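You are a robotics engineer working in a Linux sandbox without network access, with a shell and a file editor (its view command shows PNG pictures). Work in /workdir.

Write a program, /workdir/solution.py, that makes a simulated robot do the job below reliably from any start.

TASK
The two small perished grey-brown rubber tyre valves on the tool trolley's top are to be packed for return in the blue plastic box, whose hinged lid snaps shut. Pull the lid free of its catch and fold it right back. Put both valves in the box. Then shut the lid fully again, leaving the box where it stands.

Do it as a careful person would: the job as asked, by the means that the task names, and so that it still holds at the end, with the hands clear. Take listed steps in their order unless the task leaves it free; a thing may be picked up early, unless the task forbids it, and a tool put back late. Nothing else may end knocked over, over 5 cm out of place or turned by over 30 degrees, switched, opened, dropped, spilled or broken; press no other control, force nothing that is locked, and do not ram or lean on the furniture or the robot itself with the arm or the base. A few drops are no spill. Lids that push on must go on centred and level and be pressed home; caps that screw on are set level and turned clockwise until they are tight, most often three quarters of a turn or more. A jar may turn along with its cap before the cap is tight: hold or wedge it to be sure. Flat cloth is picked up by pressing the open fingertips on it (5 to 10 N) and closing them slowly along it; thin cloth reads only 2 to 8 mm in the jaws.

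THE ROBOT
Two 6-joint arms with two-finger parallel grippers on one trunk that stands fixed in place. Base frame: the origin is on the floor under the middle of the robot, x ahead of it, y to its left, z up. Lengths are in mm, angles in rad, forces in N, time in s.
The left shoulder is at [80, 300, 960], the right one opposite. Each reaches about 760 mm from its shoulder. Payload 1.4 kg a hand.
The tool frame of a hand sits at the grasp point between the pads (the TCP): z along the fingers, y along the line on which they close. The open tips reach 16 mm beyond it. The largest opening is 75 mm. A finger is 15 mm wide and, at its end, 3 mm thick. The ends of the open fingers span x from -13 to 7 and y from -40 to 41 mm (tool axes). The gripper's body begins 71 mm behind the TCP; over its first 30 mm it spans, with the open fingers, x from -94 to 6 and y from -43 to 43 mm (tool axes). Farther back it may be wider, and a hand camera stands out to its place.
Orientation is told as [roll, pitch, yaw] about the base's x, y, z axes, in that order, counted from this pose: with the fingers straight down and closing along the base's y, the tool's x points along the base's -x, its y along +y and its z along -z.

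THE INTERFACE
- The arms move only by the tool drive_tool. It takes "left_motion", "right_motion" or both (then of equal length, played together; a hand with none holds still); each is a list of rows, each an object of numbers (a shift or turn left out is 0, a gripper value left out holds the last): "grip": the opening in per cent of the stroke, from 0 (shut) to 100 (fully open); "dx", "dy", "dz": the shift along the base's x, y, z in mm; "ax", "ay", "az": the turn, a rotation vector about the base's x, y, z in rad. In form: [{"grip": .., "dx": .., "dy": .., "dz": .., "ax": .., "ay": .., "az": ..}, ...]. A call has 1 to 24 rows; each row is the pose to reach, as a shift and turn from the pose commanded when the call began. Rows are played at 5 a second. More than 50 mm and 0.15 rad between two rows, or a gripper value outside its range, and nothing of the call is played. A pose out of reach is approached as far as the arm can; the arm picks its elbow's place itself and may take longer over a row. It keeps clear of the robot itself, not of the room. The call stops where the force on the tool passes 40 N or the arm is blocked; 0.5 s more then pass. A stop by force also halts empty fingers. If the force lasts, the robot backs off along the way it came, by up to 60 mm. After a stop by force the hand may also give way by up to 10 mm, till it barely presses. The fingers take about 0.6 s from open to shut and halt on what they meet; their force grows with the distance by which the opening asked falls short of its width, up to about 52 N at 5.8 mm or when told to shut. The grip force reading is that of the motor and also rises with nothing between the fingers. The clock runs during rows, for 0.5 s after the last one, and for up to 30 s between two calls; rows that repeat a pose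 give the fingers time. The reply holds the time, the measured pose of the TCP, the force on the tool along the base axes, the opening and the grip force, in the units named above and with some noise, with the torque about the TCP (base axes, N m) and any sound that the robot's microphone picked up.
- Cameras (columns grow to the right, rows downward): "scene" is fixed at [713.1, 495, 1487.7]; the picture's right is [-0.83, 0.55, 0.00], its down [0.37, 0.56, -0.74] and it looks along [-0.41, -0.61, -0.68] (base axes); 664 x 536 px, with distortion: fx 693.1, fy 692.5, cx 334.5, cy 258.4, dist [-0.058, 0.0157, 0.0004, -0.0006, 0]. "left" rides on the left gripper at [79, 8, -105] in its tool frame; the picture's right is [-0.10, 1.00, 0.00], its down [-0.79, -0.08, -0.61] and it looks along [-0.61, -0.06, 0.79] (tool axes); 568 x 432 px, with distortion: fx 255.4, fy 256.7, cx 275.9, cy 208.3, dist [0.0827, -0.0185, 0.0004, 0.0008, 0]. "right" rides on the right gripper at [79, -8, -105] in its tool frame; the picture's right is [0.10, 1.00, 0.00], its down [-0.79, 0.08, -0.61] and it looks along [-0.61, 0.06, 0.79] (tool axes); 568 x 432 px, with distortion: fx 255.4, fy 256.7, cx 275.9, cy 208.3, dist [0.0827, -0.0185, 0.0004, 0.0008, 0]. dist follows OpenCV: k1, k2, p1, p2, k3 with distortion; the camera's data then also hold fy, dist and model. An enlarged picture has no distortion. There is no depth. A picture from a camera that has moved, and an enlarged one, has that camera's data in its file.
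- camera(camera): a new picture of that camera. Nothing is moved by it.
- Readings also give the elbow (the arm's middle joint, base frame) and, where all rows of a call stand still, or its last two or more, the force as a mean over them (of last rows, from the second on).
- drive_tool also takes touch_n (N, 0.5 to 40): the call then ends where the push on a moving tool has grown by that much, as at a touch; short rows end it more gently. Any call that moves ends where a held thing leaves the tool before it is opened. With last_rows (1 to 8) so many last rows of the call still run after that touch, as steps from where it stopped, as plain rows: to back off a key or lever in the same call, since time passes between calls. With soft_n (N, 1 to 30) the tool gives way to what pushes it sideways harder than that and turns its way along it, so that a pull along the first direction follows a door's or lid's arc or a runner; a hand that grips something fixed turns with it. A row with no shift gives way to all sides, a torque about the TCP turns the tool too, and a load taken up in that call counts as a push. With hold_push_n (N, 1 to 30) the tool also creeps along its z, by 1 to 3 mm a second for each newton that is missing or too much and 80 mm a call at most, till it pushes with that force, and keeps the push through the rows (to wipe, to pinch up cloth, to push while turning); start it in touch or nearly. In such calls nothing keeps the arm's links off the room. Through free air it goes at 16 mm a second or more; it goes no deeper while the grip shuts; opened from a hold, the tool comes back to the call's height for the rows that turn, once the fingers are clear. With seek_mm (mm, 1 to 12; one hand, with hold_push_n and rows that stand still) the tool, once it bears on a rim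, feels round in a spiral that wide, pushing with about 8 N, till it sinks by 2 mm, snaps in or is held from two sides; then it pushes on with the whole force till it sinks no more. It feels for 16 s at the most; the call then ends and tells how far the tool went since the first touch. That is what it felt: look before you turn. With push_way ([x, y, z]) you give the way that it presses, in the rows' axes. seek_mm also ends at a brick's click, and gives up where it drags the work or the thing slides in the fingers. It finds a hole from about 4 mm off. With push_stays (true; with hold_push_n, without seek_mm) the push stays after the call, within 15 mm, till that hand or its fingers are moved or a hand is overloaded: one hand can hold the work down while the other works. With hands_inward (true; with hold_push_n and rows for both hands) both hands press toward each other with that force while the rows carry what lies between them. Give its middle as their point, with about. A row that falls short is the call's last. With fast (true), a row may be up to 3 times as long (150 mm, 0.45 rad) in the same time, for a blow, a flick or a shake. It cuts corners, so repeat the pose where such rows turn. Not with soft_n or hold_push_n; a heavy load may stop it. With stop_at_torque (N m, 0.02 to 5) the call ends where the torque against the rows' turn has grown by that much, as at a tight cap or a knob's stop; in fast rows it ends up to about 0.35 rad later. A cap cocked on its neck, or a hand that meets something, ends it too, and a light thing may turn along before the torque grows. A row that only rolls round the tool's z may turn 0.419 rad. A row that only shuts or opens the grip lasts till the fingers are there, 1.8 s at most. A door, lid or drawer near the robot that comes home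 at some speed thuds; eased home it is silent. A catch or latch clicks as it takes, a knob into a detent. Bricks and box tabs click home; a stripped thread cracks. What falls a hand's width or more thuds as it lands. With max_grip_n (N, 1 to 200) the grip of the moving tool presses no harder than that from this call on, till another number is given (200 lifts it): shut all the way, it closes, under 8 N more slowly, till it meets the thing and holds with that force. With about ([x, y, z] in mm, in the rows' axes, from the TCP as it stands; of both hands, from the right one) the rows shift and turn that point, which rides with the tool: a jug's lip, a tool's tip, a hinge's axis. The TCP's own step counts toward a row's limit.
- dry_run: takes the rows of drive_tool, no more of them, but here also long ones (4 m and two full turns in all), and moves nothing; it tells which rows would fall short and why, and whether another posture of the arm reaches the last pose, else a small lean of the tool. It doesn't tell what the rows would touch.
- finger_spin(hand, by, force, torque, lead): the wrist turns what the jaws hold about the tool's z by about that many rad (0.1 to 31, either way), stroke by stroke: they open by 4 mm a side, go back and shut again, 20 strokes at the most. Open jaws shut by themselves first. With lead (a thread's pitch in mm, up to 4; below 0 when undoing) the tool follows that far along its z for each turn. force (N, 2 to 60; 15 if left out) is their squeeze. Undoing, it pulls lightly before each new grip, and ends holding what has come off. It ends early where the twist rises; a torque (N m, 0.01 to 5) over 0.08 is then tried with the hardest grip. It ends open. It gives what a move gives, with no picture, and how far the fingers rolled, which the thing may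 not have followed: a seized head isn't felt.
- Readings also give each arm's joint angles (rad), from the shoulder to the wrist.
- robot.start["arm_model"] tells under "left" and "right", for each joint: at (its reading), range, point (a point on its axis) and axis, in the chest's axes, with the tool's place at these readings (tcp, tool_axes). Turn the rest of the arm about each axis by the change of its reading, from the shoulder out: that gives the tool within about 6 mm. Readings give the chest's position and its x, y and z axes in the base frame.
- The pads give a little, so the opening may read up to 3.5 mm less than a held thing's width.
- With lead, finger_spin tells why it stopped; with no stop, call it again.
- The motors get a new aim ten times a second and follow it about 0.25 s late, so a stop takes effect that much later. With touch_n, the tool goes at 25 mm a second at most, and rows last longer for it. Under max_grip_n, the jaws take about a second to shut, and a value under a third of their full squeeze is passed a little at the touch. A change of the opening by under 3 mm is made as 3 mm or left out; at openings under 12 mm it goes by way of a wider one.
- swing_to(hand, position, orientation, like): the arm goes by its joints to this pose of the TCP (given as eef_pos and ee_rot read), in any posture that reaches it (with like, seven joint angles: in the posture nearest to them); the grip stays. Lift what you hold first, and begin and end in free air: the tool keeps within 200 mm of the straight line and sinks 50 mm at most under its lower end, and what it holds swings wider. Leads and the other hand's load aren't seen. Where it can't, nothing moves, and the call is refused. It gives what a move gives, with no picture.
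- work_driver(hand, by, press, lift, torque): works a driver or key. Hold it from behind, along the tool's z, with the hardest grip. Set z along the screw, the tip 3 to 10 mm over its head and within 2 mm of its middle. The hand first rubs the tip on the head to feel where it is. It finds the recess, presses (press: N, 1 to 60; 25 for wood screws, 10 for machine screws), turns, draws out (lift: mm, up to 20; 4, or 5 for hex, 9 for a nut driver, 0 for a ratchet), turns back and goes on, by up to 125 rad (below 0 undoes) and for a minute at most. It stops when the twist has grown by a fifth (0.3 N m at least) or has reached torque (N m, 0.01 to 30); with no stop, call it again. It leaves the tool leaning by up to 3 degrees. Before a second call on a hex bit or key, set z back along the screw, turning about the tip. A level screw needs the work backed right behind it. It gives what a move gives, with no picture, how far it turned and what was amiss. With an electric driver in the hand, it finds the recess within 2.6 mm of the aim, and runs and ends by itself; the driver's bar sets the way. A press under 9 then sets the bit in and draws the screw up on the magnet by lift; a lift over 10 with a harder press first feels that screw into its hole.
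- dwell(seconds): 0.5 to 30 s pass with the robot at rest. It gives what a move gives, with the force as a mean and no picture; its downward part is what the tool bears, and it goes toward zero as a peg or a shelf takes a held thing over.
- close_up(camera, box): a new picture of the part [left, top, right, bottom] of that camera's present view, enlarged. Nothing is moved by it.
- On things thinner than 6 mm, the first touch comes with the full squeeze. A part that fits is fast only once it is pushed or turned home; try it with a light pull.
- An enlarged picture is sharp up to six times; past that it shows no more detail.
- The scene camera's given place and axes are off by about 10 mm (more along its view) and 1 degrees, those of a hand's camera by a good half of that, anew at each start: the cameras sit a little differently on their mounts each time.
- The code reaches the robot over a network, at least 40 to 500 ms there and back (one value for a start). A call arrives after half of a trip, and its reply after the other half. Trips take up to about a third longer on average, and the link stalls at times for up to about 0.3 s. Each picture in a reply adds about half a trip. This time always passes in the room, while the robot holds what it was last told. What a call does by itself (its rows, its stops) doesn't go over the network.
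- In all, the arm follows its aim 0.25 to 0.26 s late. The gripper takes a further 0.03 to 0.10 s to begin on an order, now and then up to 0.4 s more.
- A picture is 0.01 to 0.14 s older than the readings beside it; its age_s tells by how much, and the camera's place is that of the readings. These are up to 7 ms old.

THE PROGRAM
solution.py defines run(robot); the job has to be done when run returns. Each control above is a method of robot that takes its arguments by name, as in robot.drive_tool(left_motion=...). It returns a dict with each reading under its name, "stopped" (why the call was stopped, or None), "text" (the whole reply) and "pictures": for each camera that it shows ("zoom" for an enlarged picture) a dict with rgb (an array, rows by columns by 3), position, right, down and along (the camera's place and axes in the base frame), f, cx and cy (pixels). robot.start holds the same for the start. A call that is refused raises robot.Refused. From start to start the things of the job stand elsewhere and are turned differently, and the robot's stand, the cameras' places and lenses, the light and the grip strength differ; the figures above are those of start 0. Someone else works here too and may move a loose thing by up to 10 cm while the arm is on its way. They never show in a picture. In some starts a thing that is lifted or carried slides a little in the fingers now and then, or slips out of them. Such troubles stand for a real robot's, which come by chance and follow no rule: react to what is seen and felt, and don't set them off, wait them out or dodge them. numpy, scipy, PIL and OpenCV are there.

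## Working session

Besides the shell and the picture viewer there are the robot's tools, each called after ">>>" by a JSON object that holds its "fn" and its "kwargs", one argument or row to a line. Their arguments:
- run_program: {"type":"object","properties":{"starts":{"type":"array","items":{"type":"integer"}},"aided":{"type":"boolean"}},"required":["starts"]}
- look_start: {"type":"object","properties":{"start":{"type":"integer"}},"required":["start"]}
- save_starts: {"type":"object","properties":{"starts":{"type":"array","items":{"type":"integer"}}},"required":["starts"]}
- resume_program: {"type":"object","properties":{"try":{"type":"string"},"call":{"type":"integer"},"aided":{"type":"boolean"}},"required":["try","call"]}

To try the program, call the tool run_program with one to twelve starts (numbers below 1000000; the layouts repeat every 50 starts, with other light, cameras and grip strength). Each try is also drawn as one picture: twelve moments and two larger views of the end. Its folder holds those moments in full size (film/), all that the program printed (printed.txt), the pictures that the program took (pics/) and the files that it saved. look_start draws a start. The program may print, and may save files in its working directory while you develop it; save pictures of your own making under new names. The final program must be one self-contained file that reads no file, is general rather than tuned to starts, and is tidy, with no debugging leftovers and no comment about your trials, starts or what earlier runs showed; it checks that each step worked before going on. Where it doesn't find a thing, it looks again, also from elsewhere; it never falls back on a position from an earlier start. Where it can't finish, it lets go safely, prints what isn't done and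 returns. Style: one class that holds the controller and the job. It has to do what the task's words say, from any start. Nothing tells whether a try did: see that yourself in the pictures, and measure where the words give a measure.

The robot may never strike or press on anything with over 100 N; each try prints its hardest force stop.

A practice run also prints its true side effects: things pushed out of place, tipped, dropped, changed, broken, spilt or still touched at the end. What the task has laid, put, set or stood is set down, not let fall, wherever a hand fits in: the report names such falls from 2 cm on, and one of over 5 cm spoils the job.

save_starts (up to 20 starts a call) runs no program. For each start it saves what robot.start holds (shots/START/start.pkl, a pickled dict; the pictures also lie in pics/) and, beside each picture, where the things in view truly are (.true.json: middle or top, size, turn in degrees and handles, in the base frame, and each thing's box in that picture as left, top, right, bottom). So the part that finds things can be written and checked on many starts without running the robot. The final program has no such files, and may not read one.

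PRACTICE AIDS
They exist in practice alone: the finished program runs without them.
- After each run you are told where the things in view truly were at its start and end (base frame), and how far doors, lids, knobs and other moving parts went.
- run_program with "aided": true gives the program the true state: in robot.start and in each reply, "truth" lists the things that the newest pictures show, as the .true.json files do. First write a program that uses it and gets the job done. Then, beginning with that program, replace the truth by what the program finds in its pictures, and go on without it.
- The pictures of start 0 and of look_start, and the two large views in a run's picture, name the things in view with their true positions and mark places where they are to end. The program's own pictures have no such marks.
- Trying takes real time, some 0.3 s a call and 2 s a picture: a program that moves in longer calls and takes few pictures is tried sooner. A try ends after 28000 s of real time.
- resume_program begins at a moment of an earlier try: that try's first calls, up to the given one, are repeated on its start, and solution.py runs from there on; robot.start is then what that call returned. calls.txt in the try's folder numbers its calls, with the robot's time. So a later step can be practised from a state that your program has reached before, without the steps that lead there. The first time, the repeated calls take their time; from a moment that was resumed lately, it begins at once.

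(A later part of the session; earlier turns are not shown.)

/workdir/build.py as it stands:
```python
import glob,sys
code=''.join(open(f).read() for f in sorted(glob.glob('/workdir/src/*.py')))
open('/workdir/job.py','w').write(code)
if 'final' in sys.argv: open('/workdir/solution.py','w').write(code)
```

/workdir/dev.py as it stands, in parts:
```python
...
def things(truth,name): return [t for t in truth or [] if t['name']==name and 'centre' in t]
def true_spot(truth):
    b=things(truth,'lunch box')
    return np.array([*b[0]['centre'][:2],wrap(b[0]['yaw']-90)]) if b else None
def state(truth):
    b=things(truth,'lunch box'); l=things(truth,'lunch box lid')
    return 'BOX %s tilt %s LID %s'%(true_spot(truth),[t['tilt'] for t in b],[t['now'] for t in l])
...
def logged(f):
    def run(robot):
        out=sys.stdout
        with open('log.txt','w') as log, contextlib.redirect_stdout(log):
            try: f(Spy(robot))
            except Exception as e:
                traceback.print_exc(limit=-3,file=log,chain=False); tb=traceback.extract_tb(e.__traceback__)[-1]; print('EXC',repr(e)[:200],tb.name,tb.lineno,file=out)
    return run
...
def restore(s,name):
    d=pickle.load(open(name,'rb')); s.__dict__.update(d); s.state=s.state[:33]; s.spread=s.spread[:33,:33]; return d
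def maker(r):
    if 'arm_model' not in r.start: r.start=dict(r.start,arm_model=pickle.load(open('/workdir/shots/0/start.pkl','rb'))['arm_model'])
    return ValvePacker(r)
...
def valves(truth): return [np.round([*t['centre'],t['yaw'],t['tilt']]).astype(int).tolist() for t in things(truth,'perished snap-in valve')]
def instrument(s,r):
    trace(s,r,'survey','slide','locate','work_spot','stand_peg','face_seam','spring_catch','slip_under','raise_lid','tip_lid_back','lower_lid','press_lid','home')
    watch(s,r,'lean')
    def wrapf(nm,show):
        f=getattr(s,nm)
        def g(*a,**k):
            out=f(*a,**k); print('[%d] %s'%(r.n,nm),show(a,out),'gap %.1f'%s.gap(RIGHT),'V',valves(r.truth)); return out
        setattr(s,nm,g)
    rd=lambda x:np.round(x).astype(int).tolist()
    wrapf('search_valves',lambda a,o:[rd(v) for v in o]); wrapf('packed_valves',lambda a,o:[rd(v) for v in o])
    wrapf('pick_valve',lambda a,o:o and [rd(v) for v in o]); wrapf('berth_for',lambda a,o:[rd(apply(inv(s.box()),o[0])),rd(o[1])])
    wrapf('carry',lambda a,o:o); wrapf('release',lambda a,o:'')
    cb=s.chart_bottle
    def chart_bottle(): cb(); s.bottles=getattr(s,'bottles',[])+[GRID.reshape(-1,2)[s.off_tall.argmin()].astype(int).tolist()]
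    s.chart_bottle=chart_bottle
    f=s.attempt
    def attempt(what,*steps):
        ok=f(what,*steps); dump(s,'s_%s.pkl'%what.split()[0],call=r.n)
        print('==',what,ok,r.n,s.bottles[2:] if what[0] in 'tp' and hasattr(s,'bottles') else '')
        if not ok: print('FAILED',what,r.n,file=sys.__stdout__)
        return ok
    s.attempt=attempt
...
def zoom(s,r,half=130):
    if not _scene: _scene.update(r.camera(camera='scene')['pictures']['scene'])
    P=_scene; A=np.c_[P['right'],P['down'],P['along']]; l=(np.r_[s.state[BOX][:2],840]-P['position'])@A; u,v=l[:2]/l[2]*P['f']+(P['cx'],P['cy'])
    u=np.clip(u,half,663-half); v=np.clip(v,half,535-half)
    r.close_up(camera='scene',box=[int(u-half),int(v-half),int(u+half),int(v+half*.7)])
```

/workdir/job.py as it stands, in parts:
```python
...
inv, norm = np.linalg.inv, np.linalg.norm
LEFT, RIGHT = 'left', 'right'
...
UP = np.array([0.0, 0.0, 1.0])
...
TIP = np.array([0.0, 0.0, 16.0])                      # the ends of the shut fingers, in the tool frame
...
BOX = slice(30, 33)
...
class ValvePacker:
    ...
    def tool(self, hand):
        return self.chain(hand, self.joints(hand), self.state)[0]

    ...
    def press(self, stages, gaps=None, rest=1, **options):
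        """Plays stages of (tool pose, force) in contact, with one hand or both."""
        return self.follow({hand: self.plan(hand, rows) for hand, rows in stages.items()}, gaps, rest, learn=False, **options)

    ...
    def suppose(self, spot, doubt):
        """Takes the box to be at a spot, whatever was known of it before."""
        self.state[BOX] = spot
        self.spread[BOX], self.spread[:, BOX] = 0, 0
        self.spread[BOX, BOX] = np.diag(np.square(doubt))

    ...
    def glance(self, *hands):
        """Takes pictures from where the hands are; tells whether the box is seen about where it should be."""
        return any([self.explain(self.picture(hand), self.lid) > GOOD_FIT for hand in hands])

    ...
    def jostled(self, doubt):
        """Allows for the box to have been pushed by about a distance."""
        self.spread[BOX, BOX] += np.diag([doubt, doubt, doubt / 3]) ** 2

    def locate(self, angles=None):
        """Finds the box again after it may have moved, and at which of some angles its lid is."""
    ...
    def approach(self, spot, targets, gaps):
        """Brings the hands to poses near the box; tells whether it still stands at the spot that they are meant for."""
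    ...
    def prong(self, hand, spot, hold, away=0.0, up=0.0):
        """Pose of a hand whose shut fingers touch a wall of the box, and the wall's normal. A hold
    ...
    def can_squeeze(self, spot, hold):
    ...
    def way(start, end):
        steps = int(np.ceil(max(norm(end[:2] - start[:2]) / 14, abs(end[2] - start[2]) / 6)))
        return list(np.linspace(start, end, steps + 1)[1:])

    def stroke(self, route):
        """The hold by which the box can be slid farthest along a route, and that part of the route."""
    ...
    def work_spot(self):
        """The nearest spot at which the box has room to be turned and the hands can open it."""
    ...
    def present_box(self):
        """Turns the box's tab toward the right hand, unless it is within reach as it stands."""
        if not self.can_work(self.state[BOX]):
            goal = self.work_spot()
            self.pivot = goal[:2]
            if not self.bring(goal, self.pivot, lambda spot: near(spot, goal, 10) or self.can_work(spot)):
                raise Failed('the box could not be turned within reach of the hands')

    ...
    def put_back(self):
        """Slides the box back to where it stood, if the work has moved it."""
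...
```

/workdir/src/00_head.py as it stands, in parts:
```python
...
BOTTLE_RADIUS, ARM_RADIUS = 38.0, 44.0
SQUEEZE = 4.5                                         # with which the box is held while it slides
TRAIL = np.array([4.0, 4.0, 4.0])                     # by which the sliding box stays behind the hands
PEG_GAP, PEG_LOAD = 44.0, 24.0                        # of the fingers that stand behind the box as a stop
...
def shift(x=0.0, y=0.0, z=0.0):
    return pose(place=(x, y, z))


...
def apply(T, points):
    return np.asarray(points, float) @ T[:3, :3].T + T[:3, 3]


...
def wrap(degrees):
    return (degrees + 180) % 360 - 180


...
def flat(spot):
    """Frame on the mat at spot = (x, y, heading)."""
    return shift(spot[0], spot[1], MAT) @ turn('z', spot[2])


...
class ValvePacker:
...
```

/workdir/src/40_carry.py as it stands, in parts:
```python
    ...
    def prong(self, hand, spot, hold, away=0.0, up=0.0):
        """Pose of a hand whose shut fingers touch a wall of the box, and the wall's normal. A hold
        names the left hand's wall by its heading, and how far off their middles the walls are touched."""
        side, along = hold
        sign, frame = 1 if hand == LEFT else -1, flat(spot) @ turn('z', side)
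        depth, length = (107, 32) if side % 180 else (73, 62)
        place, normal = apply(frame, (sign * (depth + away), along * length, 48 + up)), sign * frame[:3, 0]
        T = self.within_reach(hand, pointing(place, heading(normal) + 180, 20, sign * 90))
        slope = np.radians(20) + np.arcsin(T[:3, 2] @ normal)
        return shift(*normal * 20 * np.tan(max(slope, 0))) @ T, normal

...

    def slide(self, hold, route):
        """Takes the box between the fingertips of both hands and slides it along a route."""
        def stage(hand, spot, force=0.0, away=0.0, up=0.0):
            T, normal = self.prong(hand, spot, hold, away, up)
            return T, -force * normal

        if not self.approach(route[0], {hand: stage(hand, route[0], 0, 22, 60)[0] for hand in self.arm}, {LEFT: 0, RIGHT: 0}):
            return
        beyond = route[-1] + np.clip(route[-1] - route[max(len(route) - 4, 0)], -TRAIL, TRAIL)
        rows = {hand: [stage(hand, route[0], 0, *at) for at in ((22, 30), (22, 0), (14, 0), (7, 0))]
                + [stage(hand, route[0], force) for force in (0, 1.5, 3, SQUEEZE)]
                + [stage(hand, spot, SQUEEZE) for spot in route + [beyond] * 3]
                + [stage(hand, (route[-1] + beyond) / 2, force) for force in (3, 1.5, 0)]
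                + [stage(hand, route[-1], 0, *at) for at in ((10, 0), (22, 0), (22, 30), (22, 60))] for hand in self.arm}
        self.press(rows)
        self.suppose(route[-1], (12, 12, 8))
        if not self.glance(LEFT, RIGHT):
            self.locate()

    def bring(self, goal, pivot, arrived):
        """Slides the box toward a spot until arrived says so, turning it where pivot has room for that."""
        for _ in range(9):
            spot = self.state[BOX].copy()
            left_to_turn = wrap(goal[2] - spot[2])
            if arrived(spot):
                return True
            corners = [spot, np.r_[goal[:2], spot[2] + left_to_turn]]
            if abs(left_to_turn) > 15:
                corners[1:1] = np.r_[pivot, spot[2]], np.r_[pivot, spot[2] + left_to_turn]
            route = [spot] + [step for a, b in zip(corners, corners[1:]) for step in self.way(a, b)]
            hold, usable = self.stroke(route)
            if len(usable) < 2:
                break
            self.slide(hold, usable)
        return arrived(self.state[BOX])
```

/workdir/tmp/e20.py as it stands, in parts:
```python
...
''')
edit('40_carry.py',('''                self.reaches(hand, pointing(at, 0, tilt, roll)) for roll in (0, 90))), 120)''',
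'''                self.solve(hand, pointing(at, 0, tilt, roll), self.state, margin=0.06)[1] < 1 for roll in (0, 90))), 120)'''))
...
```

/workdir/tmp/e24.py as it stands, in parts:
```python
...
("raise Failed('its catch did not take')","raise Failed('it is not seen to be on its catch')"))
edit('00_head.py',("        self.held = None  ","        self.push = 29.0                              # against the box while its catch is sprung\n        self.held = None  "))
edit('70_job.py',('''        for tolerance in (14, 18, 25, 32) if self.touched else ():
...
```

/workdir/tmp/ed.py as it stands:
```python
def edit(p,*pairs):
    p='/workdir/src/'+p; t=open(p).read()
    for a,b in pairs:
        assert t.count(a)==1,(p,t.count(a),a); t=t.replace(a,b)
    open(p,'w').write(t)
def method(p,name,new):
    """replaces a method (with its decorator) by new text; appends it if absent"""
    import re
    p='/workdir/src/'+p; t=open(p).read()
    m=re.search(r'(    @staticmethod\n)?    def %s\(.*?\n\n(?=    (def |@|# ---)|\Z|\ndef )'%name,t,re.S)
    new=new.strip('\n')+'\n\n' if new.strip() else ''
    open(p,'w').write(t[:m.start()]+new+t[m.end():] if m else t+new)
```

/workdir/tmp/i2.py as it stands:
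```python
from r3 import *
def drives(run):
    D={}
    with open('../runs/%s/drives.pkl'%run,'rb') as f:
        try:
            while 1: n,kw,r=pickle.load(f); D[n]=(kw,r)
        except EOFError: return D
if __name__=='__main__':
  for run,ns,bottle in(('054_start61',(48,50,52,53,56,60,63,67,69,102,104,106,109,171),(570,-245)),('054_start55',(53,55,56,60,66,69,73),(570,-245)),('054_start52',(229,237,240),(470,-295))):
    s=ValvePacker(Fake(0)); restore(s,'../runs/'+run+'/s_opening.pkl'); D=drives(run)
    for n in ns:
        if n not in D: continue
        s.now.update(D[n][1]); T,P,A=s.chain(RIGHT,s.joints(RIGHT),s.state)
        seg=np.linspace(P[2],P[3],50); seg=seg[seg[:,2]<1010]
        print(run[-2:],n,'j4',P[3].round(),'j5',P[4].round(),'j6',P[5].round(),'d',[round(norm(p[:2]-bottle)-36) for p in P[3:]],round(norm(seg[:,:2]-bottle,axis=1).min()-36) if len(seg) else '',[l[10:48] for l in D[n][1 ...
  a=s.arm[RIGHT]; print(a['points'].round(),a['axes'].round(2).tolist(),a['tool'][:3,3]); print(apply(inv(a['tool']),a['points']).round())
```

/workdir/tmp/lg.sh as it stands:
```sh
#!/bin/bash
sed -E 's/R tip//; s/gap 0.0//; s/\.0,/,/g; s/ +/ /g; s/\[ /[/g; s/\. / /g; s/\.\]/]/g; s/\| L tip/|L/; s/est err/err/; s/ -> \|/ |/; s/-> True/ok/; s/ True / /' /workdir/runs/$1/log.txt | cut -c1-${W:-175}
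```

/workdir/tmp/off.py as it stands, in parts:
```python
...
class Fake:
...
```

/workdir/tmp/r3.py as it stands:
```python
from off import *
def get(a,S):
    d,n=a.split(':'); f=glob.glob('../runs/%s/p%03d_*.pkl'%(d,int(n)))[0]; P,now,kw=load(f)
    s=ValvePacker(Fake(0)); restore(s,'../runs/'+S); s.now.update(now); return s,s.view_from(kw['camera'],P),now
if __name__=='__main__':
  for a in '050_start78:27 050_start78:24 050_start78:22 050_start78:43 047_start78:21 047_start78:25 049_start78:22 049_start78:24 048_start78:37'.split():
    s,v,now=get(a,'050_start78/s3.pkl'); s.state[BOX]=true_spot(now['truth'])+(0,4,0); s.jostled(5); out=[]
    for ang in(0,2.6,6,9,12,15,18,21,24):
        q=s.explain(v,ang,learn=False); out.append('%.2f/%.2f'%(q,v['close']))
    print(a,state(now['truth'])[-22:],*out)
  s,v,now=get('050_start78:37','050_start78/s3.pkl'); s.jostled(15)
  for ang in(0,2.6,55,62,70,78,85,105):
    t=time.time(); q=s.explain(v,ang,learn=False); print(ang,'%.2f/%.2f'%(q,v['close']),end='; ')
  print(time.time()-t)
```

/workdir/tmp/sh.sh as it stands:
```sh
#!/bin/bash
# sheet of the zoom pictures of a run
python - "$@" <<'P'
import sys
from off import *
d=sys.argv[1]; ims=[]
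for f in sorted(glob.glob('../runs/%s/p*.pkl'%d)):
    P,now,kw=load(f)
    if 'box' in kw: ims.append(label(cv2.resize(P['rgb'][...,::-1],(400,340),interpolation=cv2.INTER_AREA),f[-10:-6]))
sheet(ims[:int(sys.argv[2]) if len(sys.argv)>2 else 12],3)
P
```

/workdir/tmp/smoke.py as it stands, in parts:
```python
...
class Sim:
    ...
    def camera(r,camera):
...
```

View /workdir/runs/059_start77/film.png

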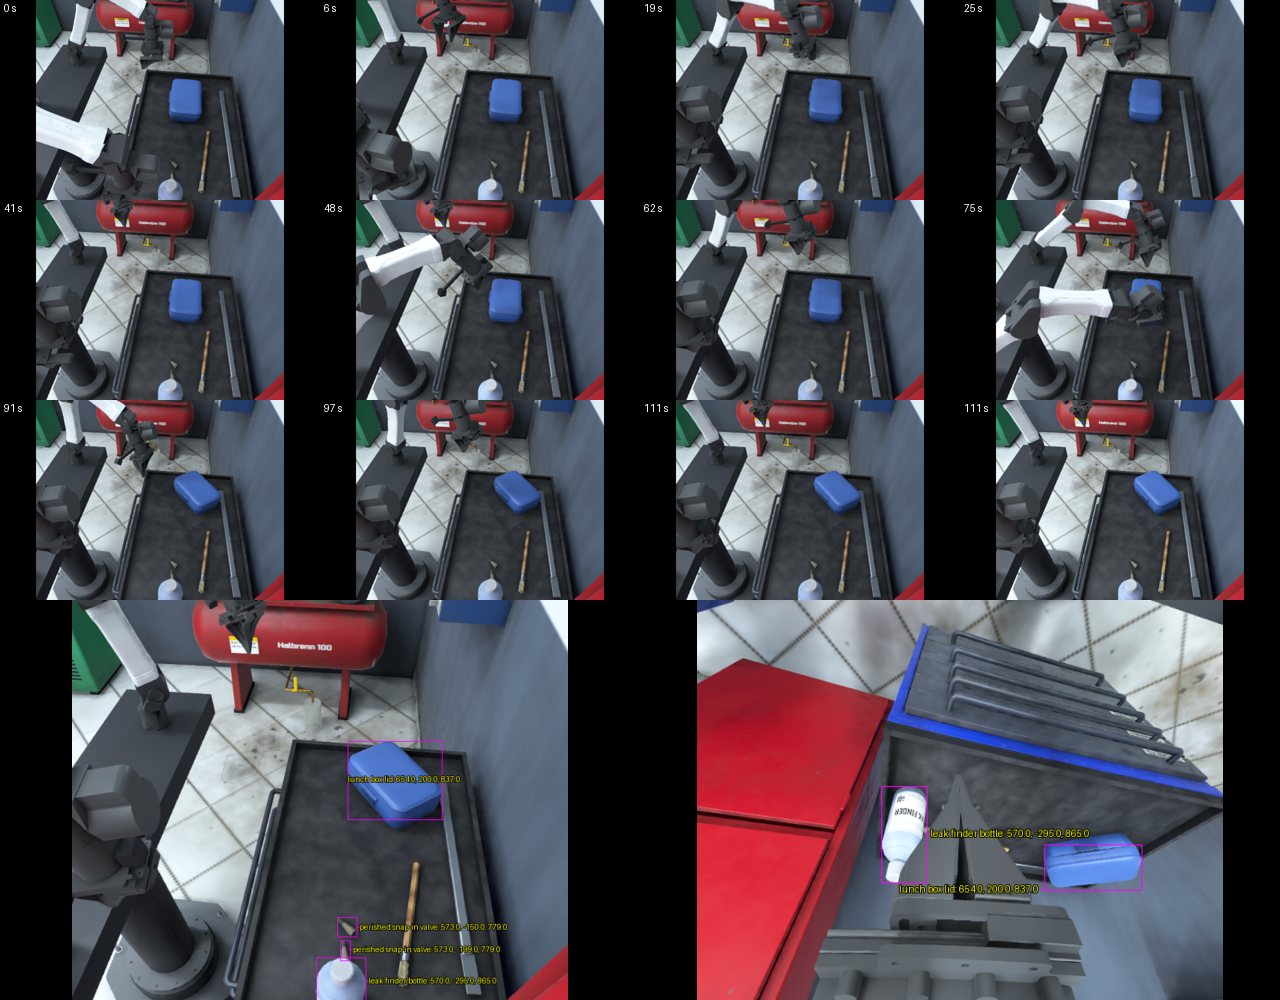

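```bash
cd /workdir/tmp; cat > j1.py <<'E'
from i2 import *
run='059_start77'
s=ValvePacker(Fake(0)); restore(s,'../runs/'+run+'/st_34.pkl'); D=drives(run)
print(s.state[BOX])
for n in (35,38,39):
    if n not in D: continue
    kw,r=D[n]; s.now.update(r)
    print(n,len(kw['left_motion']),r['stopped'],[l[:100] for l in r['text'].split('\n') if not l.startswith(('left_','right_','chest'))])
    for h in (LEFT,RIGHT): print('   ',h,apply(s.tool(h),TIP),s.tool(h)[:3,2]*10,r[h+'_wrist_force'])
spot=s.state[BOX].copy(); goal=s.work_spot(); print(goal)
left=wrap(goal[2]-spot[2]); corners=[spot,np.r_[goal[:2],spot[2]],np.r_[goal[:2],spot[2]+left]]
route=[spot]+[st for a,b in zip(corners,corners[1:]) for st in s.way(a,b)]
hold,us=s.stroke(route); print(hold,len(us),len(route))
for sp in us:
    print(sp,*[ '%s %s %.2f'%(apply(s.prong(h,sp,hold)[0],TIP),s.prong(h,sp,hold)[0][:3,2]*10,s.prong(h,sp,hold)[0][:3,2]@s.prong(h,sp,hold)[1]) for h in (LEFT,RIGHT)])
for h in itertools.product((0,90,180,270),(0,1)): print(h,[int(s.can_squeeze(sp,h)) for sp in route])
E
python j1.py
```

```text
[606.9 146.  180.3]
35 14 None ['clock: 75.1', "left joints allow a turn about the tool's z of: [1.92, -2.094]", "right joints allow a turn about the tool's z of: [1.571, -2.443]"]
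    left [605.9 279.7 881.1] [ 4.2 -3.6 -8.3] [-6.5, -0.7, -0.8]
    right [608.5  16.4 877.9] [ 4.5  5.9 -6.7] [-8.5, -4.6, -1.4]
38 24 None ['clock: 82.3', "left joints allow a turn about the tool's z of: [3.142, -1.047]", "right joints allow a turn about the tool's z of: [2.443, -1.745]"]
    left [468.3 202.2 828. ] [ 3.7 -2.4 -9. ] [7.8, -0.2, -1.4]
    right [575.3  98.7 810.9] [ 2.8  7.3 -6.2] [5.8, 2.1, 0.3]
39 14 None ['clock: 86.0', "left joints allow a turn about the tool's z of: [3.491, -0.698]", "right joints allow a turn about the tool's z of: [2.618, -1.396]"]
    left [411.  200.2 874. ] [ 3.1 -1.4 -9.4] [1.1, -1.3, -2.5]
    right [657.8  90.4 870.5] [ 5.3  7.1 -4.6] [-1.7, -0.6, -2.6]
[ 530.  150. -108.]
(270, 0) 18 19
[606.9 146.  180.3] [606.3 253.  818. ] [ 3.7 -3.7 -8.5] -0.38 [607.5  39.  818. ] [ 4.3  6.1 -6.6] -0.61
[594.1 146.6 180.3] [593.5 253.6 818. ] [ 3.2 -3.7 -8.7] -0.37 [594.7  39.7 818. ] [ 4.3  6.1 -6.6] -0.61
[581.3 147.3 180.3] [580.7 254.3 818. ] [ 3.2 -3.7 -8.7] -0.37 [581.9  40.3 818. ] [ 3.9  6.  -7. ] -0.60
[568.5 148.  180.3] [567.9 255.  818. ] [ 2.3 -3.6 -9. ] -0.36 [569.  41. 818.] [ 3.2  5.6 -7.7] -0.56
[555.6 148.7 180.3] [555.1 255.7 818. ] [ 1.8 -3.6 -9.2] -0.36 [556.2  41.7 818. ] [ 3.2  5.6 -7.7] -0.56
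[542.8 149.3 180.3] [542.2 256.3 818. ] [ 1.8 -3.6 -9.2] -0.36 [543.4  42.3 818. ] [ 2.8  5.4 -8. ] -0.54
[530.  150.  180.3] [529.4 257.  818. ] [ 1.3 -3.5 -9.3] -0.35 [530.6  43.  818. ] [ 2.4  5.2 -8.2] -0.51
[530.  150.  186.3] [518.3 256.4 818. ] [ 0.8 -3.4 -9.4] -0.35 [541.7  43.6 818. ] [ 2.6  5.5 -7.9] -0.52
[530.  150.  192.3] [507.3 254.6 818. ] [ 0.7 -3.3 -9.4] -0.34 [552.7  45.4 818. ] [ 2.9  5.9 -7.6] -0.51
[530.  150.  198.2] [496.5 251.6 818. ] [ 1.1 -3.2 -9.4] -0.34 [563.5  48.4 818. ] [ 2.8  5.9 -7.5] -0.48
[530.  150.  204.2] [486.1 247.6 818. ] [ 1.4 -3.1 -9.4] -0.34 [573.9  52.4 818. ] [ 3.4  6.4 -6.9] -0.45
[530.  150.  210.2] [476.2 242.5 818. ] [ 1.7 -3.  -9.4] -0.34 [583.8  57.5 818. ] [ 3.7  6.6 -6.5] -0.39
[530.  150.  216.2] [466.9 236.4 818. ] [ 2.  -2.8 -9.4] -0.34 [593.4  63.2 818. ] [ 3.7  6.6 -6.5] -0.32
[530.  150.  222.1] [458.2 229.4 818. ] [ 2.3 -2.5 -9.4] -0.34 [603.2  69.1 818. ] [ 3.7  6.6 -6.5] -0.24
[530.  150.  228.1] [450.4 221.5 818. ] [ 2.5 -2.3 -9.4] -0.34 [612.5  75.9 818. ] [ 4.   6.8 -6.2] -0.16
[530.  150.  234.1] [443.4 212.8 818. ] [ 2.8 -2.  -9.4] -0.34 [621.5  83.7 818. ] [ 4.3  6.9 -5.8] -0.06
[530.  150.  240.1] [437.3 203.4 818. ] [ 3.  -1.7 -9.4] -0.34 [629.9  92.4 818. ] [ 4.6  7.  -5.5] 0.05
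[530. 150. 246.] [432.2 193.5 818. ] [ 3.1 -1.4 -9.4] -0.34 [637.9 102.  818. ] [ 4.9  7.1 -5.1] 0.16
(0, 0) [0, 0, 0, 0, 0, 0, 0, 0, 0, 0, 0, 0, 0, 0, 0, 0, 0, 0, 0]
(0, 1) [0, 0, 0, 0, 0, 0, 0, 0, 0, 0, 0, 0, 0, 0, 0, 0, 0, 0, 0]
(90, 0) [0, 0, 0, 0, 0, 0, 0, 0, 0, 0, 0, 0, 0, 0, 0, 0, 0, 0, 0]
(90, 1) [0, 0, 0, 0, 0, 0, 0, 0, 0, 0, 0, 0, 0, 0, 0, 0, 0, 0, 0]
(180, 0) [0, 0, 0, 0, 0, 0, 0, 0, 0, 0, 1, 1, 1, 1, 1, 1, 1, 1, 1]
(180, 1) [0, 0, 0, 0, 0, 0, 0, 0, 0, 0, 1, 1, 1, 1, 1, 1, 1, 1, 1]
(270, 0) [1, 1, 1, 1, 1, 1, 1, 1, 1, 1, 1, 1, 1, 1, 1, 1, 1, 1, 0]
(270, 1) [1, 1, 1, 1, 1, 1, 1, 1, 1, 1, 1, 1, 1, 1, 1, 1, 1, 1, 0]
```

```bash
cd /workdir; cat runs/059_start77/printed.txt; sed -n 30,46p runs/059_start77/calls.txt | cut -c1-160
cat > solution.py <<'E'
import sys; sys.path.insert(0,'/workdir')
from dev import *
def f(r):
    s=maker(r); restore(s,'/workdir/runs/059_start77/st_34.pkl')
    drive=s.drive
    def split(paths,gaps=None,**o):
        n=max(map(len,paths.values()))
        if n<30 or len(paths)<2: return drive(paths,gaps,**o)
        for a,b in zip((0,5,8,11,14,17,20),(5,8,11,14,17,20,24)):
            drive({h:p[a:b] for h,p in paths.items()},gaps,**o)
            zoom(s,r)
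            ts=true_spot(r.truth); B=inv(flat(ts))
            print(b,ts,*[(apply(B@s.tool(h),TIP),s.now[h+'_wrist_force']) for h in (LEFT,RIGHT)],state(r.truth)[-25:])
        raise SystemError
    s.drive=split
    s.present_box()
run=logged(f)
E
```

```text
FAILED opening the lid and packing the valves 44
FAILED leaving the box where it stood 56
end 57 BOX None tilt [] LID [-0.0]
30 55.9 s drive_tool
31 56.2 s camera
32 59.1 s drive_tool
33 61.8 s drive_tool
34 62.1 s camera
35 75.1 s drive_tool
36 75.4 s camera
37 76.0 s camera
38 82.3 s drive_tool
39 86.0 s drive_tool
40 86.3 s camera
41 86.9 s camera
42 91.1 s drive_tool
43 94.5 s drive_tool
44 94.8 s camera
45 97.2 s drive_tool
46 98.6 s drive_tool
```

>>> {"fn": "resume_program", "kwargs": {
  "try": "059_start77",
  "call": 34,
  "aided": true
}}

```text
start 77: the program ran to its end; ended at 91 s after 18 calls; force stops 0; side effects: lunch box was pushed out of place; lunch box lid is still touched; picture: runs/060_start77/film.png
truly, at the start (base frame, mm): lunch box lid middle [605.0, 145.0, 837.0], turned to -0.0 degrees (shut 0.0, open 105.0); perished snap-in valve middle [573.0, -150.0, 779.0], turned -133.0 degrees; perished snap-in valve middle [573.0, -199.0, 779.0], turned -172.0 degrees; leak finder bottle middle [570.0, -295.0, 865.0], turned -110.0 degrees; lunch box middle [608.0, 145.0, 791.0], turned -91.0 degrees; paste brush middle [693.0, -123.0, 778.0], turned -98.0 degrees; sockets drawer middle [538.0, -5.0, 676.0], slid to 0.0 (shut 0.0, open 349.0); spanners drawer middle [538.0, -5.0, 601.0], slid to 0.0 (shut 0.0, open 349.0)
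truly, at the end (base frame, mm): lunch box lid middle [559.0, 197.0, 837.0], turned to -0.0 degrees (shut 0.0, open 105.0); perished snap-in valve middle [573.0, -150.0, 779.0], turned -133.0 degrees; perished snap-in valve middle [573.0, -199.0, 779.0], turned -172.0 degrees; lunch box middle [562.0, 198.0, 792.0], turned -68.0 degrees; sockets drawer middle [538.0, -5.0, 676.0], slid to 0.0 (shut 0.0, open 349.0); long tyre lever middle [790.0, -5.0, 777.0], turned -88.0 degrees; paste brush middle [693.0, -123.0, 778.0], turned -98.0 degrees; spanners drawer middle [538.0, -5.0, 601.0], slid to 0.0 (shut 0.0, open 349.0); fitting trolley middle [623.0, -5.0, 395.0], turned -90.0 degrees; leak finder bottle middle [570.0, -295.0, 865.0], turned -110.0 degrees
truly, parts that move: lunch box lid turns from 0 (shut) to 105 (open) degrees: -0 at the start, -0 to -0 on the way, -0 at the end; sockets drawer slides from 0 (shut) to 349 (open) mm: 0 at the start, 0 to 0 on the way, 0 at the end; spanners drawer slides from 0 (shut) to 349 (open) mm: 0 at the start, 0 to 0 on the way, 0 at the end; valves drawer slides from 0 (shut) to 349 (open) mm: 0 at the start, 0 to 0 on the way, 0 at the end; found parts drawer slides from 0 (shut) to 120 (open) mm: 0 at the start, 0 to 0 on the way, 0 at the end; green air seal drawer slides from 0 (shut) to 120 (open) mm: -0 at the start, -0 to -0 on the way, -0 at the end
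EXC SystemError() split 14
```

```bash
cd /workdir/tmp; ./lg.sh 060_start77; ./sh.sh 060_start77
```

```text
5 [608 145 179] (array([3.9, -110.9, 48.9]), [-6, -0.5, -0.3]) (array([-1.4, 104.4, 49.5]), [-11.5, -5, 1.1]) 179] tilt [0] LID [-0.0]
8 [608 146 179] (array([4.8, -101.4, 49.7]), [-5.9, 1.4, 0.5]) (array([-2.2, 101.8, 53 ]), [-5.1, -6.3, 0.0]) 179] tilt [0] LID [-0.0]
11 [601 148 -178] (array([9.2, -101.3, 49.6]), [12.6, 4.2, 0.6]) (array([18.7, 103.3, 49.6]), [9.4, -0.4, -1.8]) 178] tilt [0] LID [-0.0]
14 [580 151 -177] (array([23.3, -101.8, 50.2]), [13.9, 6, 1.1]) (array([33.7, 101.5, 54.7]), [-1.8, -6.3, -0.8]) 177] tilt [0] LID [-0.0]
17 [567 154 -173] (array([35.4, -103.5, 48.4]), [4.4, 4, 0.2]) (array([32.8, 102.3, 49.6]), [-4.8, -5.5, 1.8]) 173] tilt [0] LID [-0.0]
20 [563 161 -165] (array([52.8, -100.5, 47.9]), [7.7, 5.1, -0.4]) (array([22.7, 103.1, 45.5]), [1.6, -3.1, 0.7]) 165] tilt [0] LID [-0.0]
24 [562 198 -158] (array([83.1, -38.6, 60.2]), [5.3, 0.7, 0.6]) (array([13.4, 105.5, 44.8]), [-10.1, -6.3, 2.3]) 158] tilt [0] LID [-0.0]
Traceback (most recent call last):
 File "/workdir/job.py", line 383, in press
 return self.follow({hand: self.plan(hand, rows) for hand, rows in stages.items()}, gaps, rest, learn=False, **options)
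 ~~~~~~~~~~~^^^^^^^^^^^^^^^^^^^^^^^^^^^^^^^^^^^^^^^^^^^^^^^^^^^^^^^^^^^^^^^^^^^^^^^^^^^^^^^^^^^^^^^^^^^^^^^^^^^^
 File "/workdir/job.py", line 339, in follow
 done = self.drive(paths, gaps, **options)
 File "solution.py", line 14, in split
 raise SystemError
SystemError
```

View /workdir/tmp/m.png

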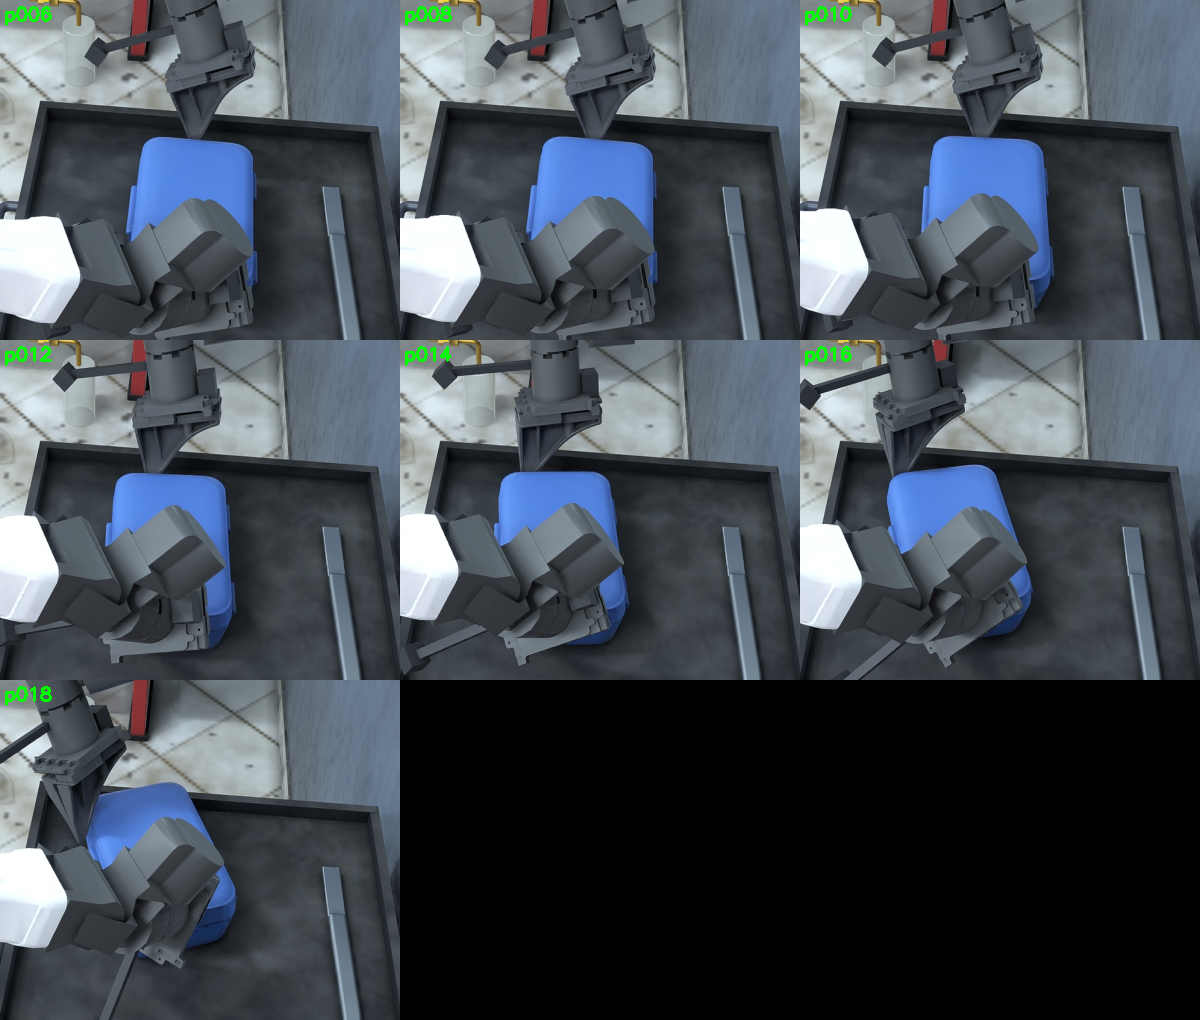

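```bash
cd /workdir; cat > solution.py <<'E'
import sys; sys.path.insert(0,'/workdir')
from dev import *
def trial(s,r,hold,route,squeeze,lift,rise=0):
    def stage(hand, spot, force=0.0, away=0.0, up=0.0,lift=0.0):
        T, normal = s.prong(hand, spot, hold, away, up)
        return T, -force * normal+lift*UP
    s.approach(route[0], {hand: stage(hand, route[0], 0, 22, 60)[0] for hand in s.arm}, {LEFT: 0, RIGHT: 0})
    def show(tag):
        r.camera(camera='scene'); ts=true_spot(r.truth); B=inv(flat(ts))
        print('   ',tag,ts,*[apply(B@s.tool(h),TIP) for h in (LEFT,RIGHT)],things(r.truth,'lunch box')[0]['centre'][2],things(r.truth,'lunch box')[0]['tilt'])
    print('squeeze',squeeze,'lift',lift,'to',route[-1])
    s.press({hand: [stage(hand, route[0], 0, *at) for at in ((22, 30), (22, 0), (14, 0), (7, 0))]+[stage(hand, route[0], force) for force in np.linspace(0,squeeze,4)] for hand in s.arm}); show('gripped')
    s.press({hand: [stage(hand, route[0], squeeze,0,0,lift)]+[stage(hand, spot, squeeze,0,0,lift) for spot in route] for hand in s.arm}); show('moved  ')
    s.press({hand: [stage(hand, route[-1], force) for force in np.linspace(squeeze,0,4)]+[stage(hand, route[-1], 0, *at) for at in ((10, 0), (22, 0), (22, 30), (22, 60))] for hand in s.arm}); show('let go ')
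    s.suppose(route[-1], (12, 12, 8))
    if not s.glance(LEFT, RIGHT): s.locate()
def f(r):
    s=maker(r); restore(s,'/workdir/runs/059_start77/st_34.pkl'); home=s.state[BOX].copy(); far=np.array([545,150,180.])
    for sq,lift in ((4.5,1.5),(7,0),(7,1.5),(9,1.5),(4.5,0)):
        for goal in (far,home):
            spot=s.state[BOX].copy(); g=np.r_[goal[:2],spot[2]+wrap(goal[2]-spot[2])]
            trial(s,r,(270,0),[spot]+s.way(spot,g),sq,lift)
run=logged(f)
E
```

```text
(no output)
```

>>> {"fn": "resume_program", "kwargs": {
  "try": "059_start77",
  "call": 34,
  "aided": true
}}

```text
start 77: the program ran to its end; ended at 197 s after 110 calls; force stops 0; side effects: none; picture: runs/061_start77/film.png
truly, at the start (base frame, mm): lunch box lid middle [605.0, 145.0, 837.0], turned to -0.0 degrees (shut 0.0, open 105.0); perished snap-in valve middle [573.0, -150.0, 779.0], turned -133.0 degrees; perished snap-in valve middle [573.0, -199.0, 779.0], turned -172.0 degrees; leak finder bottle middle [570.0, -295.0, 865.0], turned -110.0 degrees; lunch box middle [608.0, 145.0, 791.0], turned -91.0 degrees; paste brush middle [693.0, -123.0, 778.0], turned -98.0 degrees; sockets drawer middle [538.0, -5.0, 676.0], slid to 0.0 (shut 0.0, open 349.0); spanners drawer middle [538.0, -5.0, 601.0], slid to 0.0 (shut 0.0, open 349.0)
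truly, at the end (base frame, mm): lunch box lid middle [591.0, 135.0, 837.0], turned to -0.0 degrees (shut 0.0, open 105.0); perished snap-in valve middle [573.0, -150.0, 779.0], turned -133.0 degrees; perished snap-in valve middle [573.0, -199.0, 779.0], turned -172.0 degrees; lunch box middle [594.0, 135.0, 792.0], turned -95.0 degrees; paste brush middle [693.0, -123.0, 778.0], turned -98.0 degrees; long tyre lever middle [790.0, -5.0, 777.0], turned -88.0 degrees; sockets drawer middle [538.0, -5.0, 676.0], slid to 0.0 (shut 0.0, open 349.0); leak finder bottle middle [570.0, -295.0, 865.0], turned -110.0 degrees; spanners drawer middle [538.0, -5.0, 601.0], slid to 0.0 (shut 0.0, open 349.0); fitting trolley middle [623.0, -5.0, 395.0], turned -90.0 degrees; found parts drawer middle [812.0, 574.0, 1081.0], slid to 0.0 (shut 0.0, open 120.0); green air seal drawer middle [812.0, 574.0, 1147.0], slid to -0.0 (shut 0.0, open 120.0)
truly, parts that move: lunch box lid turns from 0 (shut) to 105 (open) degrees: -0 at the start, -0 to -0 on the way, -0 at the end; sockets drawer slides from 0 (shut) to 349 (open) mm: 0 at the start, 0 to 0 on the way, 0 at the end; spanners drawer slides from 0 (shut) to 349 (open) mm: 0 at the start, 0 to 0 on the way, 0 at the end; valves drawer slides from 0 (shut) to 349 (open) mm: 0 at the start, 0 to 0 on the way, 0 at the end; found parts drawer slides from 0 (shut) to 120 (open) mm: 0 at the start, 0 to 0 on the way, 0 at the end; green air seal drawer slides from 0 (shut) to 120 (open) mm: -0 at the start, -0 to -0 on the way, -0 at the end
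```

```bash
cd /workdir/tmp; ./lg.sh 061_start77
```

```text
squeeze 4.5 lift 1.5 to [545 150 180]
 gripped [608 147 179] [4.1 -101.9 49.7] [-0.1 102.3 48.7] 792.0 0
 moved [583 152 -178] [23.6 -99.9 56.5] [32.1 100.2 62.8] 792.0 0
 let go [581 152 -177] [29.2 -126.5 105 ] [40.6 130.3 105.2] 792.0 0
squeeze 4.5 lift 1.5 to [606.9 146 180.3]
 gripped [581 151 -177] [10.9 -100.8 48.1] [18.9 100.4 37.1] 792.0 0
 moved [605 150 179] [0.7 -97.1 57 ] [-12.2 96.4 75.2] 792.0 0
 let go [605 149 179] [-0.3 -126.7 102.7] [-1 133.8 98.8] 792.0 0
squeeze 7 lift 0 to [545 150 180]
 gripped [607 150 179] [8.6 -97.5 48.6] [7.2 100 57.2] 792.0 0
 moved [574 153 -177] [19.2 -97.6 53.1] [27.6 99.2 61 ] 792.0 0
 let go [574 153 -177] [18.5 -126.8 109.6] [32.7 129.1 111.3] 792.0 0
squeeze 7 lift 0 to [606.9 146 180.3]
 gripped [574 155 -177] [11.2 -97.6 49.7] [12.1 101.2 46.3] 792.0 0
 moved [600 150 177] [2.3 -96.3 52.8] [-14.5 98.6 64.6] 792.0 0
 let go [601 150 177] [-1.3 -127.1 111.5] [-13.8 133.5 111.1] 792.0 0
squeeze 7 lift 1.5 to [545 150 180]
 gripped [601 151 177] [8.5 -96.8 49.8] [10.1 103.2 50.8] 792.0 0
 moved [577 155 -177] [16.7 -96.2 59 ] [22.6 99 72.5] 792.0 0
 let go [576 155 -177] [22.4 -125.9 111.5] [34.9 130.8 114.1] 792.0 0
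squeeze 7 lift 1.5 to [606.9 146 180.3]
 gripped [576 156 -177] [12.8 -97 48 ] [10.6 100.9 52.3] 792.0 0
 moved [598 108 174] [2.8 -96.9 69.3] [-3.8 26.1 82.4] 792.0 0
 let go [601 102 174] [10.4 -173.9 108.2] [-13.6 82.9 112.6] 792.0 0
squeeze 9 lift 1.5 to [545 150 180]
 gripped [601 102 174] [10.9 -101.5 44.7] [11.2 95 55.7] 792.0 0
 moved [567 144 -178] [12.7 -100.7 61.2] [17.7 90.1 71 ] 792.0 0
 let go [567 144 -178] [15.4 -136 109.9] [26.8 123.7 113.9] 792.0 0
squeeze 9 lift 1.5 to [606.9 146 180.3]
 gripped [566 150 -179] [10.9 -102.7 47.1] [12.5 94.1 53 ] 792.0 0
 moved [599 89 176] [6.1 -104.6 64.1] [12.3 -5.9 85.5] 792.0 0
 let go [603 83 177] [5.6 -192.4 113.7] [-6.6 62.7 106.2] 792.0 0
squeeze 4.5 lift 0 to [545 150 180]
 gripped [603 85 176] [9.4 -111.6 46.9] [9.4 89.4 51.4] 792.0 0
 moved [576 135 -180] [26.9 -111.4 52.4] [25.6 88.6 53.6] 792.0 0
 let go [576 135 -179] [25.9 -144.7 110 ] [34.3 112.8 104 ] 792.0 0
squeeze 4.5 lift 0 to [606.9 146 180.3]
 gripped [576 136 -180] [13.2 -112.7 47.1] [14.3 88.9 47.9] 792.0 0
 moved [593 135 175] [0.6 -110.4 56.4] [-20.4 87.3 58.7] 792.0 0
 let go [594 135 175] [-2.5 -140.7 112 ] [-24.5 116.1 111.4] 792.0 0
```

```bash
cd /workdir/tmp; cat ed.py; cat > e1.py <<'E'
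from ed import *
method('40_carry.py','slide','''    def slide(self, hold, route):
        """Takes the box between the fingertips of both hands and slides it along a route. They hold it by
        friction alone, so it is watched on the way, and let go when they have crept along its walls."""
        def stage(hand, spot, force=0.0, away=0.0, up=0.0):
            T, normal = self.prong(hand, spot, hold, away, up)
            return T, -force * normal

        if not self.approach(route[0], {hand: stage(hand, route[0], 0, 22, 66)[0] for hand in self.arm}, {LEFT: 0, RIGHT: 0}):
            return
        squeeze, lead, rise = SQUEEZE[hold[0] % 180], np.zeros(3), dict.fromkeys(self.arm, 0.0)
        self.press({hand: [stage(hand, route[0], 0, *at) for at in ((22, 33), (22, 0), (14, 0), (7, 0))]
                    + [stage(hand, route[0], force) for force in np.linspace(0, squeeze, 4)] for hand in self.arm})
        for part in [route[first:first + 2] for first in range(1, len(route), 2)] + [route[-1:]]:
            done = self.press({hand: [stage(hand, spot + lead, squeeze, 0, rise[hand]) for spot in part] for hand in self.arm})
            self.suppose(part[-1], (12, 12, 8))
            if not (done and (self.glance(LEFT) or self.glance(RIGHT))):
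                break
            crept = {hand: apply(self.tool(hand), TIP) - apply(stage(hand, self.state[BOX])[0], TIP) for hand in self.arm}
            if max(map(norm, crept.values())) > 24 - 10 * hold[1]:
                break
            lead = np.clip(lead + 0.7 * (part[-1] - self.state[BOX]), -LEAD, LEAD)
            rise = {hand: np.clip(rise[hand] - 0.5 * crept[hand][2], -15, 6) for hand in self.arm}
        rows = {}
        for hand in self.arm:
            T, normal = self.tool(hand), self.prong(hand, self.state[BOX], hold)[1]
            rows[hand] = ([(T, -force * normal) for force in np.linspace(squeeze, 0, 4)[1:]]
                          + [(shift(*away * normal + up * UP) @ T, np.zeros(3)) for away, up in ((12, 0), (25, 0), (25, 33), (25, 66))])
        self.press(rows)
        self.jostled(10)
        if not self.glance(LEFT, RIGHT):
            self.locate()
''')
edit('40_carry.py',("along * length, 48 + up)","along * length, GRIP + up)"),("for _ in range(9):","for _ in range(16):"))
edit('00_head.py',("SQUEEZE = 4.5                                         # with which the box is held while it slides\nTRAIL = np.array([4.0, 4.0, 4.0])                     # by which the sliding box stays behind the hands",
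"SQUEEZE = {0: 5.0, 90: 6.5}                           # on the sliding box's long walls, and on its short ones\nGRIP = 42.0                                           # the height at which it is held\nLEAD = np.array([25.0, 25.0, 12.0])                   # by which the hands may aim ahead of it"))
E
python e1.py; cd ..; python build.py
cat >> dev.py <<'E'
def watch_slide(s,r):
    """logs each picture taken during a slide"""
    sl,gl=s.slide,s.glance; on=[0]
    def glance(*h):
        out=gl(*h); ts=true_spot(r.truth)
        if on[0] and ts is not None:
            B=inv(flat(ts)); e=s.state[BOX]-ts; e[2]=wrap(e[2])
            print('     g',r.n,''.join(x[0] for x in h),int(out),ts,'e',e.round(),*[apply(B@s.tool(k),TIP).round() for k in (LEFT,RIGHT)])
        return out
    def slide(hold,route):
        print('   slide',hold,route[0].round(),'->',route[-1].round(),len(route)); on[0]=1; out=sl(hold,route); on[0]=0; return out
    s.slide,s.glance=slide,glance
E
sed -i 's/^def instrument(s,r):/def instrument(s,r):\n    watch_slide(s,r)/' dev.py
cat > solution.py <<'E'
import sys; sys.path.insert(0,'/workdir')
from dev import *
def f(r):
    s=maker(r); restore(s,'/workdir/runs/059_start77/st_34.pkl'); instrument(s,r)
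    s.present_box(); s.put_back()
run=logged(f)
E
```

```text
def edit(p,*pairs):
    p='/workdir/src/'+p; t=open(p).read()
    for a,b in pairs:
        assert t.count(a)==1,(p,t.count(a),a); t=t.replace(a,b)
    open(p,'w').write(t)
def method(p,name,new):
    """replaces a method (with its decorator) by new text; appends it if absent"""
    import re
    p='/workdir/src/'+p; t=open(p).read()
    m=re.search(r'(    @staticmethod\n)?    def %s\(.*?\n\n(?=    (def |@|# ---)|\Z|\ndef )'%name,t,re.S)
    new=new.strip('\n')+'\n\n' if new.strip() else ''
    open(p,'w').write(t[:m.start()]+new+t[m.end():] if m else t+new)
```

>>> {"fn": "resume_program", "kwargs": {
  "try": "059_start77",
  "call": 34,
  "aided": true
}}

```text
start 77: the program ran to its end; ended at 166 s after 73 calls; force stops 0; side effects: none; picture: runs/062_start77/film.png
truly, at the start (base frame, mm): lunch box lid middle [605.0, 145.0, 837.0], turned to -0.0 degrees (shut 0.0, open 105.0); perished snap-in valve middle [573.0, -150.0, 779.0], turned -133.0 degrees; perished snap-in valve middle [573.0, -199.0, 779.0], turned -172.0 degrees; leak finder bottle middle [570.0, -295.0, 865.0], turned -110.0 degrees; lunch box middle [608.0, 145.0, 791.0], turned -91.0 degrees; paste brush middle [693.0, -123.0, 778.0], turned -98.0 degrees; sockets drawer middle [538.0, -5.0, 676.0], slid to 0.0 (shut 0.0, open 349.0); spanners drawer middle [538.0, -5.0, 601.0], slid to 0.0 (shut 0.0, open 349.0)
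truly, at the end (base frame, mm): lunch box lid middle [604.0, 148.0, 837.0], turned to -0.0 degrees (shut 0.0, open 105.0); perished snap-in valve middle [573.0, -150.0, 779.0], turned -133.0 degrees; perished snap-in valve middle [573.0, -199.0, 779.0], turned -172.0 degrees; lunch box middle [607.0, 148.0, 792.0], turned -90.0 degrees; leak finder bottle middle [570.0, -295.0, 865.0], turned -110.0 degrees; sockets drawer middle [538.0, -5.0, 676.0], slid to 0.0 (shut 0.0, open 349.0)
truly, parts that move: lunch box lid turns from 0 (shut) to 105 (open) degrees: -0 at the start, -0 to -0 on the way, -0 at the end; sockets drawer slides from 0 (shut) to 349 (open) mm: 0 at the start, 0 to 0 on the way, 0 at the end; spanners drawer slides from 0 (shut) to 349 (open) mm: 0 at the start, 0 to 0 on the way, 0 at the end; valves drawer slides from 0 (shut) to 349 (open) mm: 0 at the start, 0 to 0 on the way, 0 at the end; found parts drawer slides from 0 (shut) to 120 (open) mm: 0 at the start, 0 to 0 on the way, 0 at the end; green air seal drawer slides from 0 (shut) to 120 (open) mm: -0 at the start, -0 to -0 on the way, -0 at the end; air tools drawer slides from 0 (shut) to 349 (open) mm: 0 at the start, 0 to 0 on the way, 0 at the end
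```

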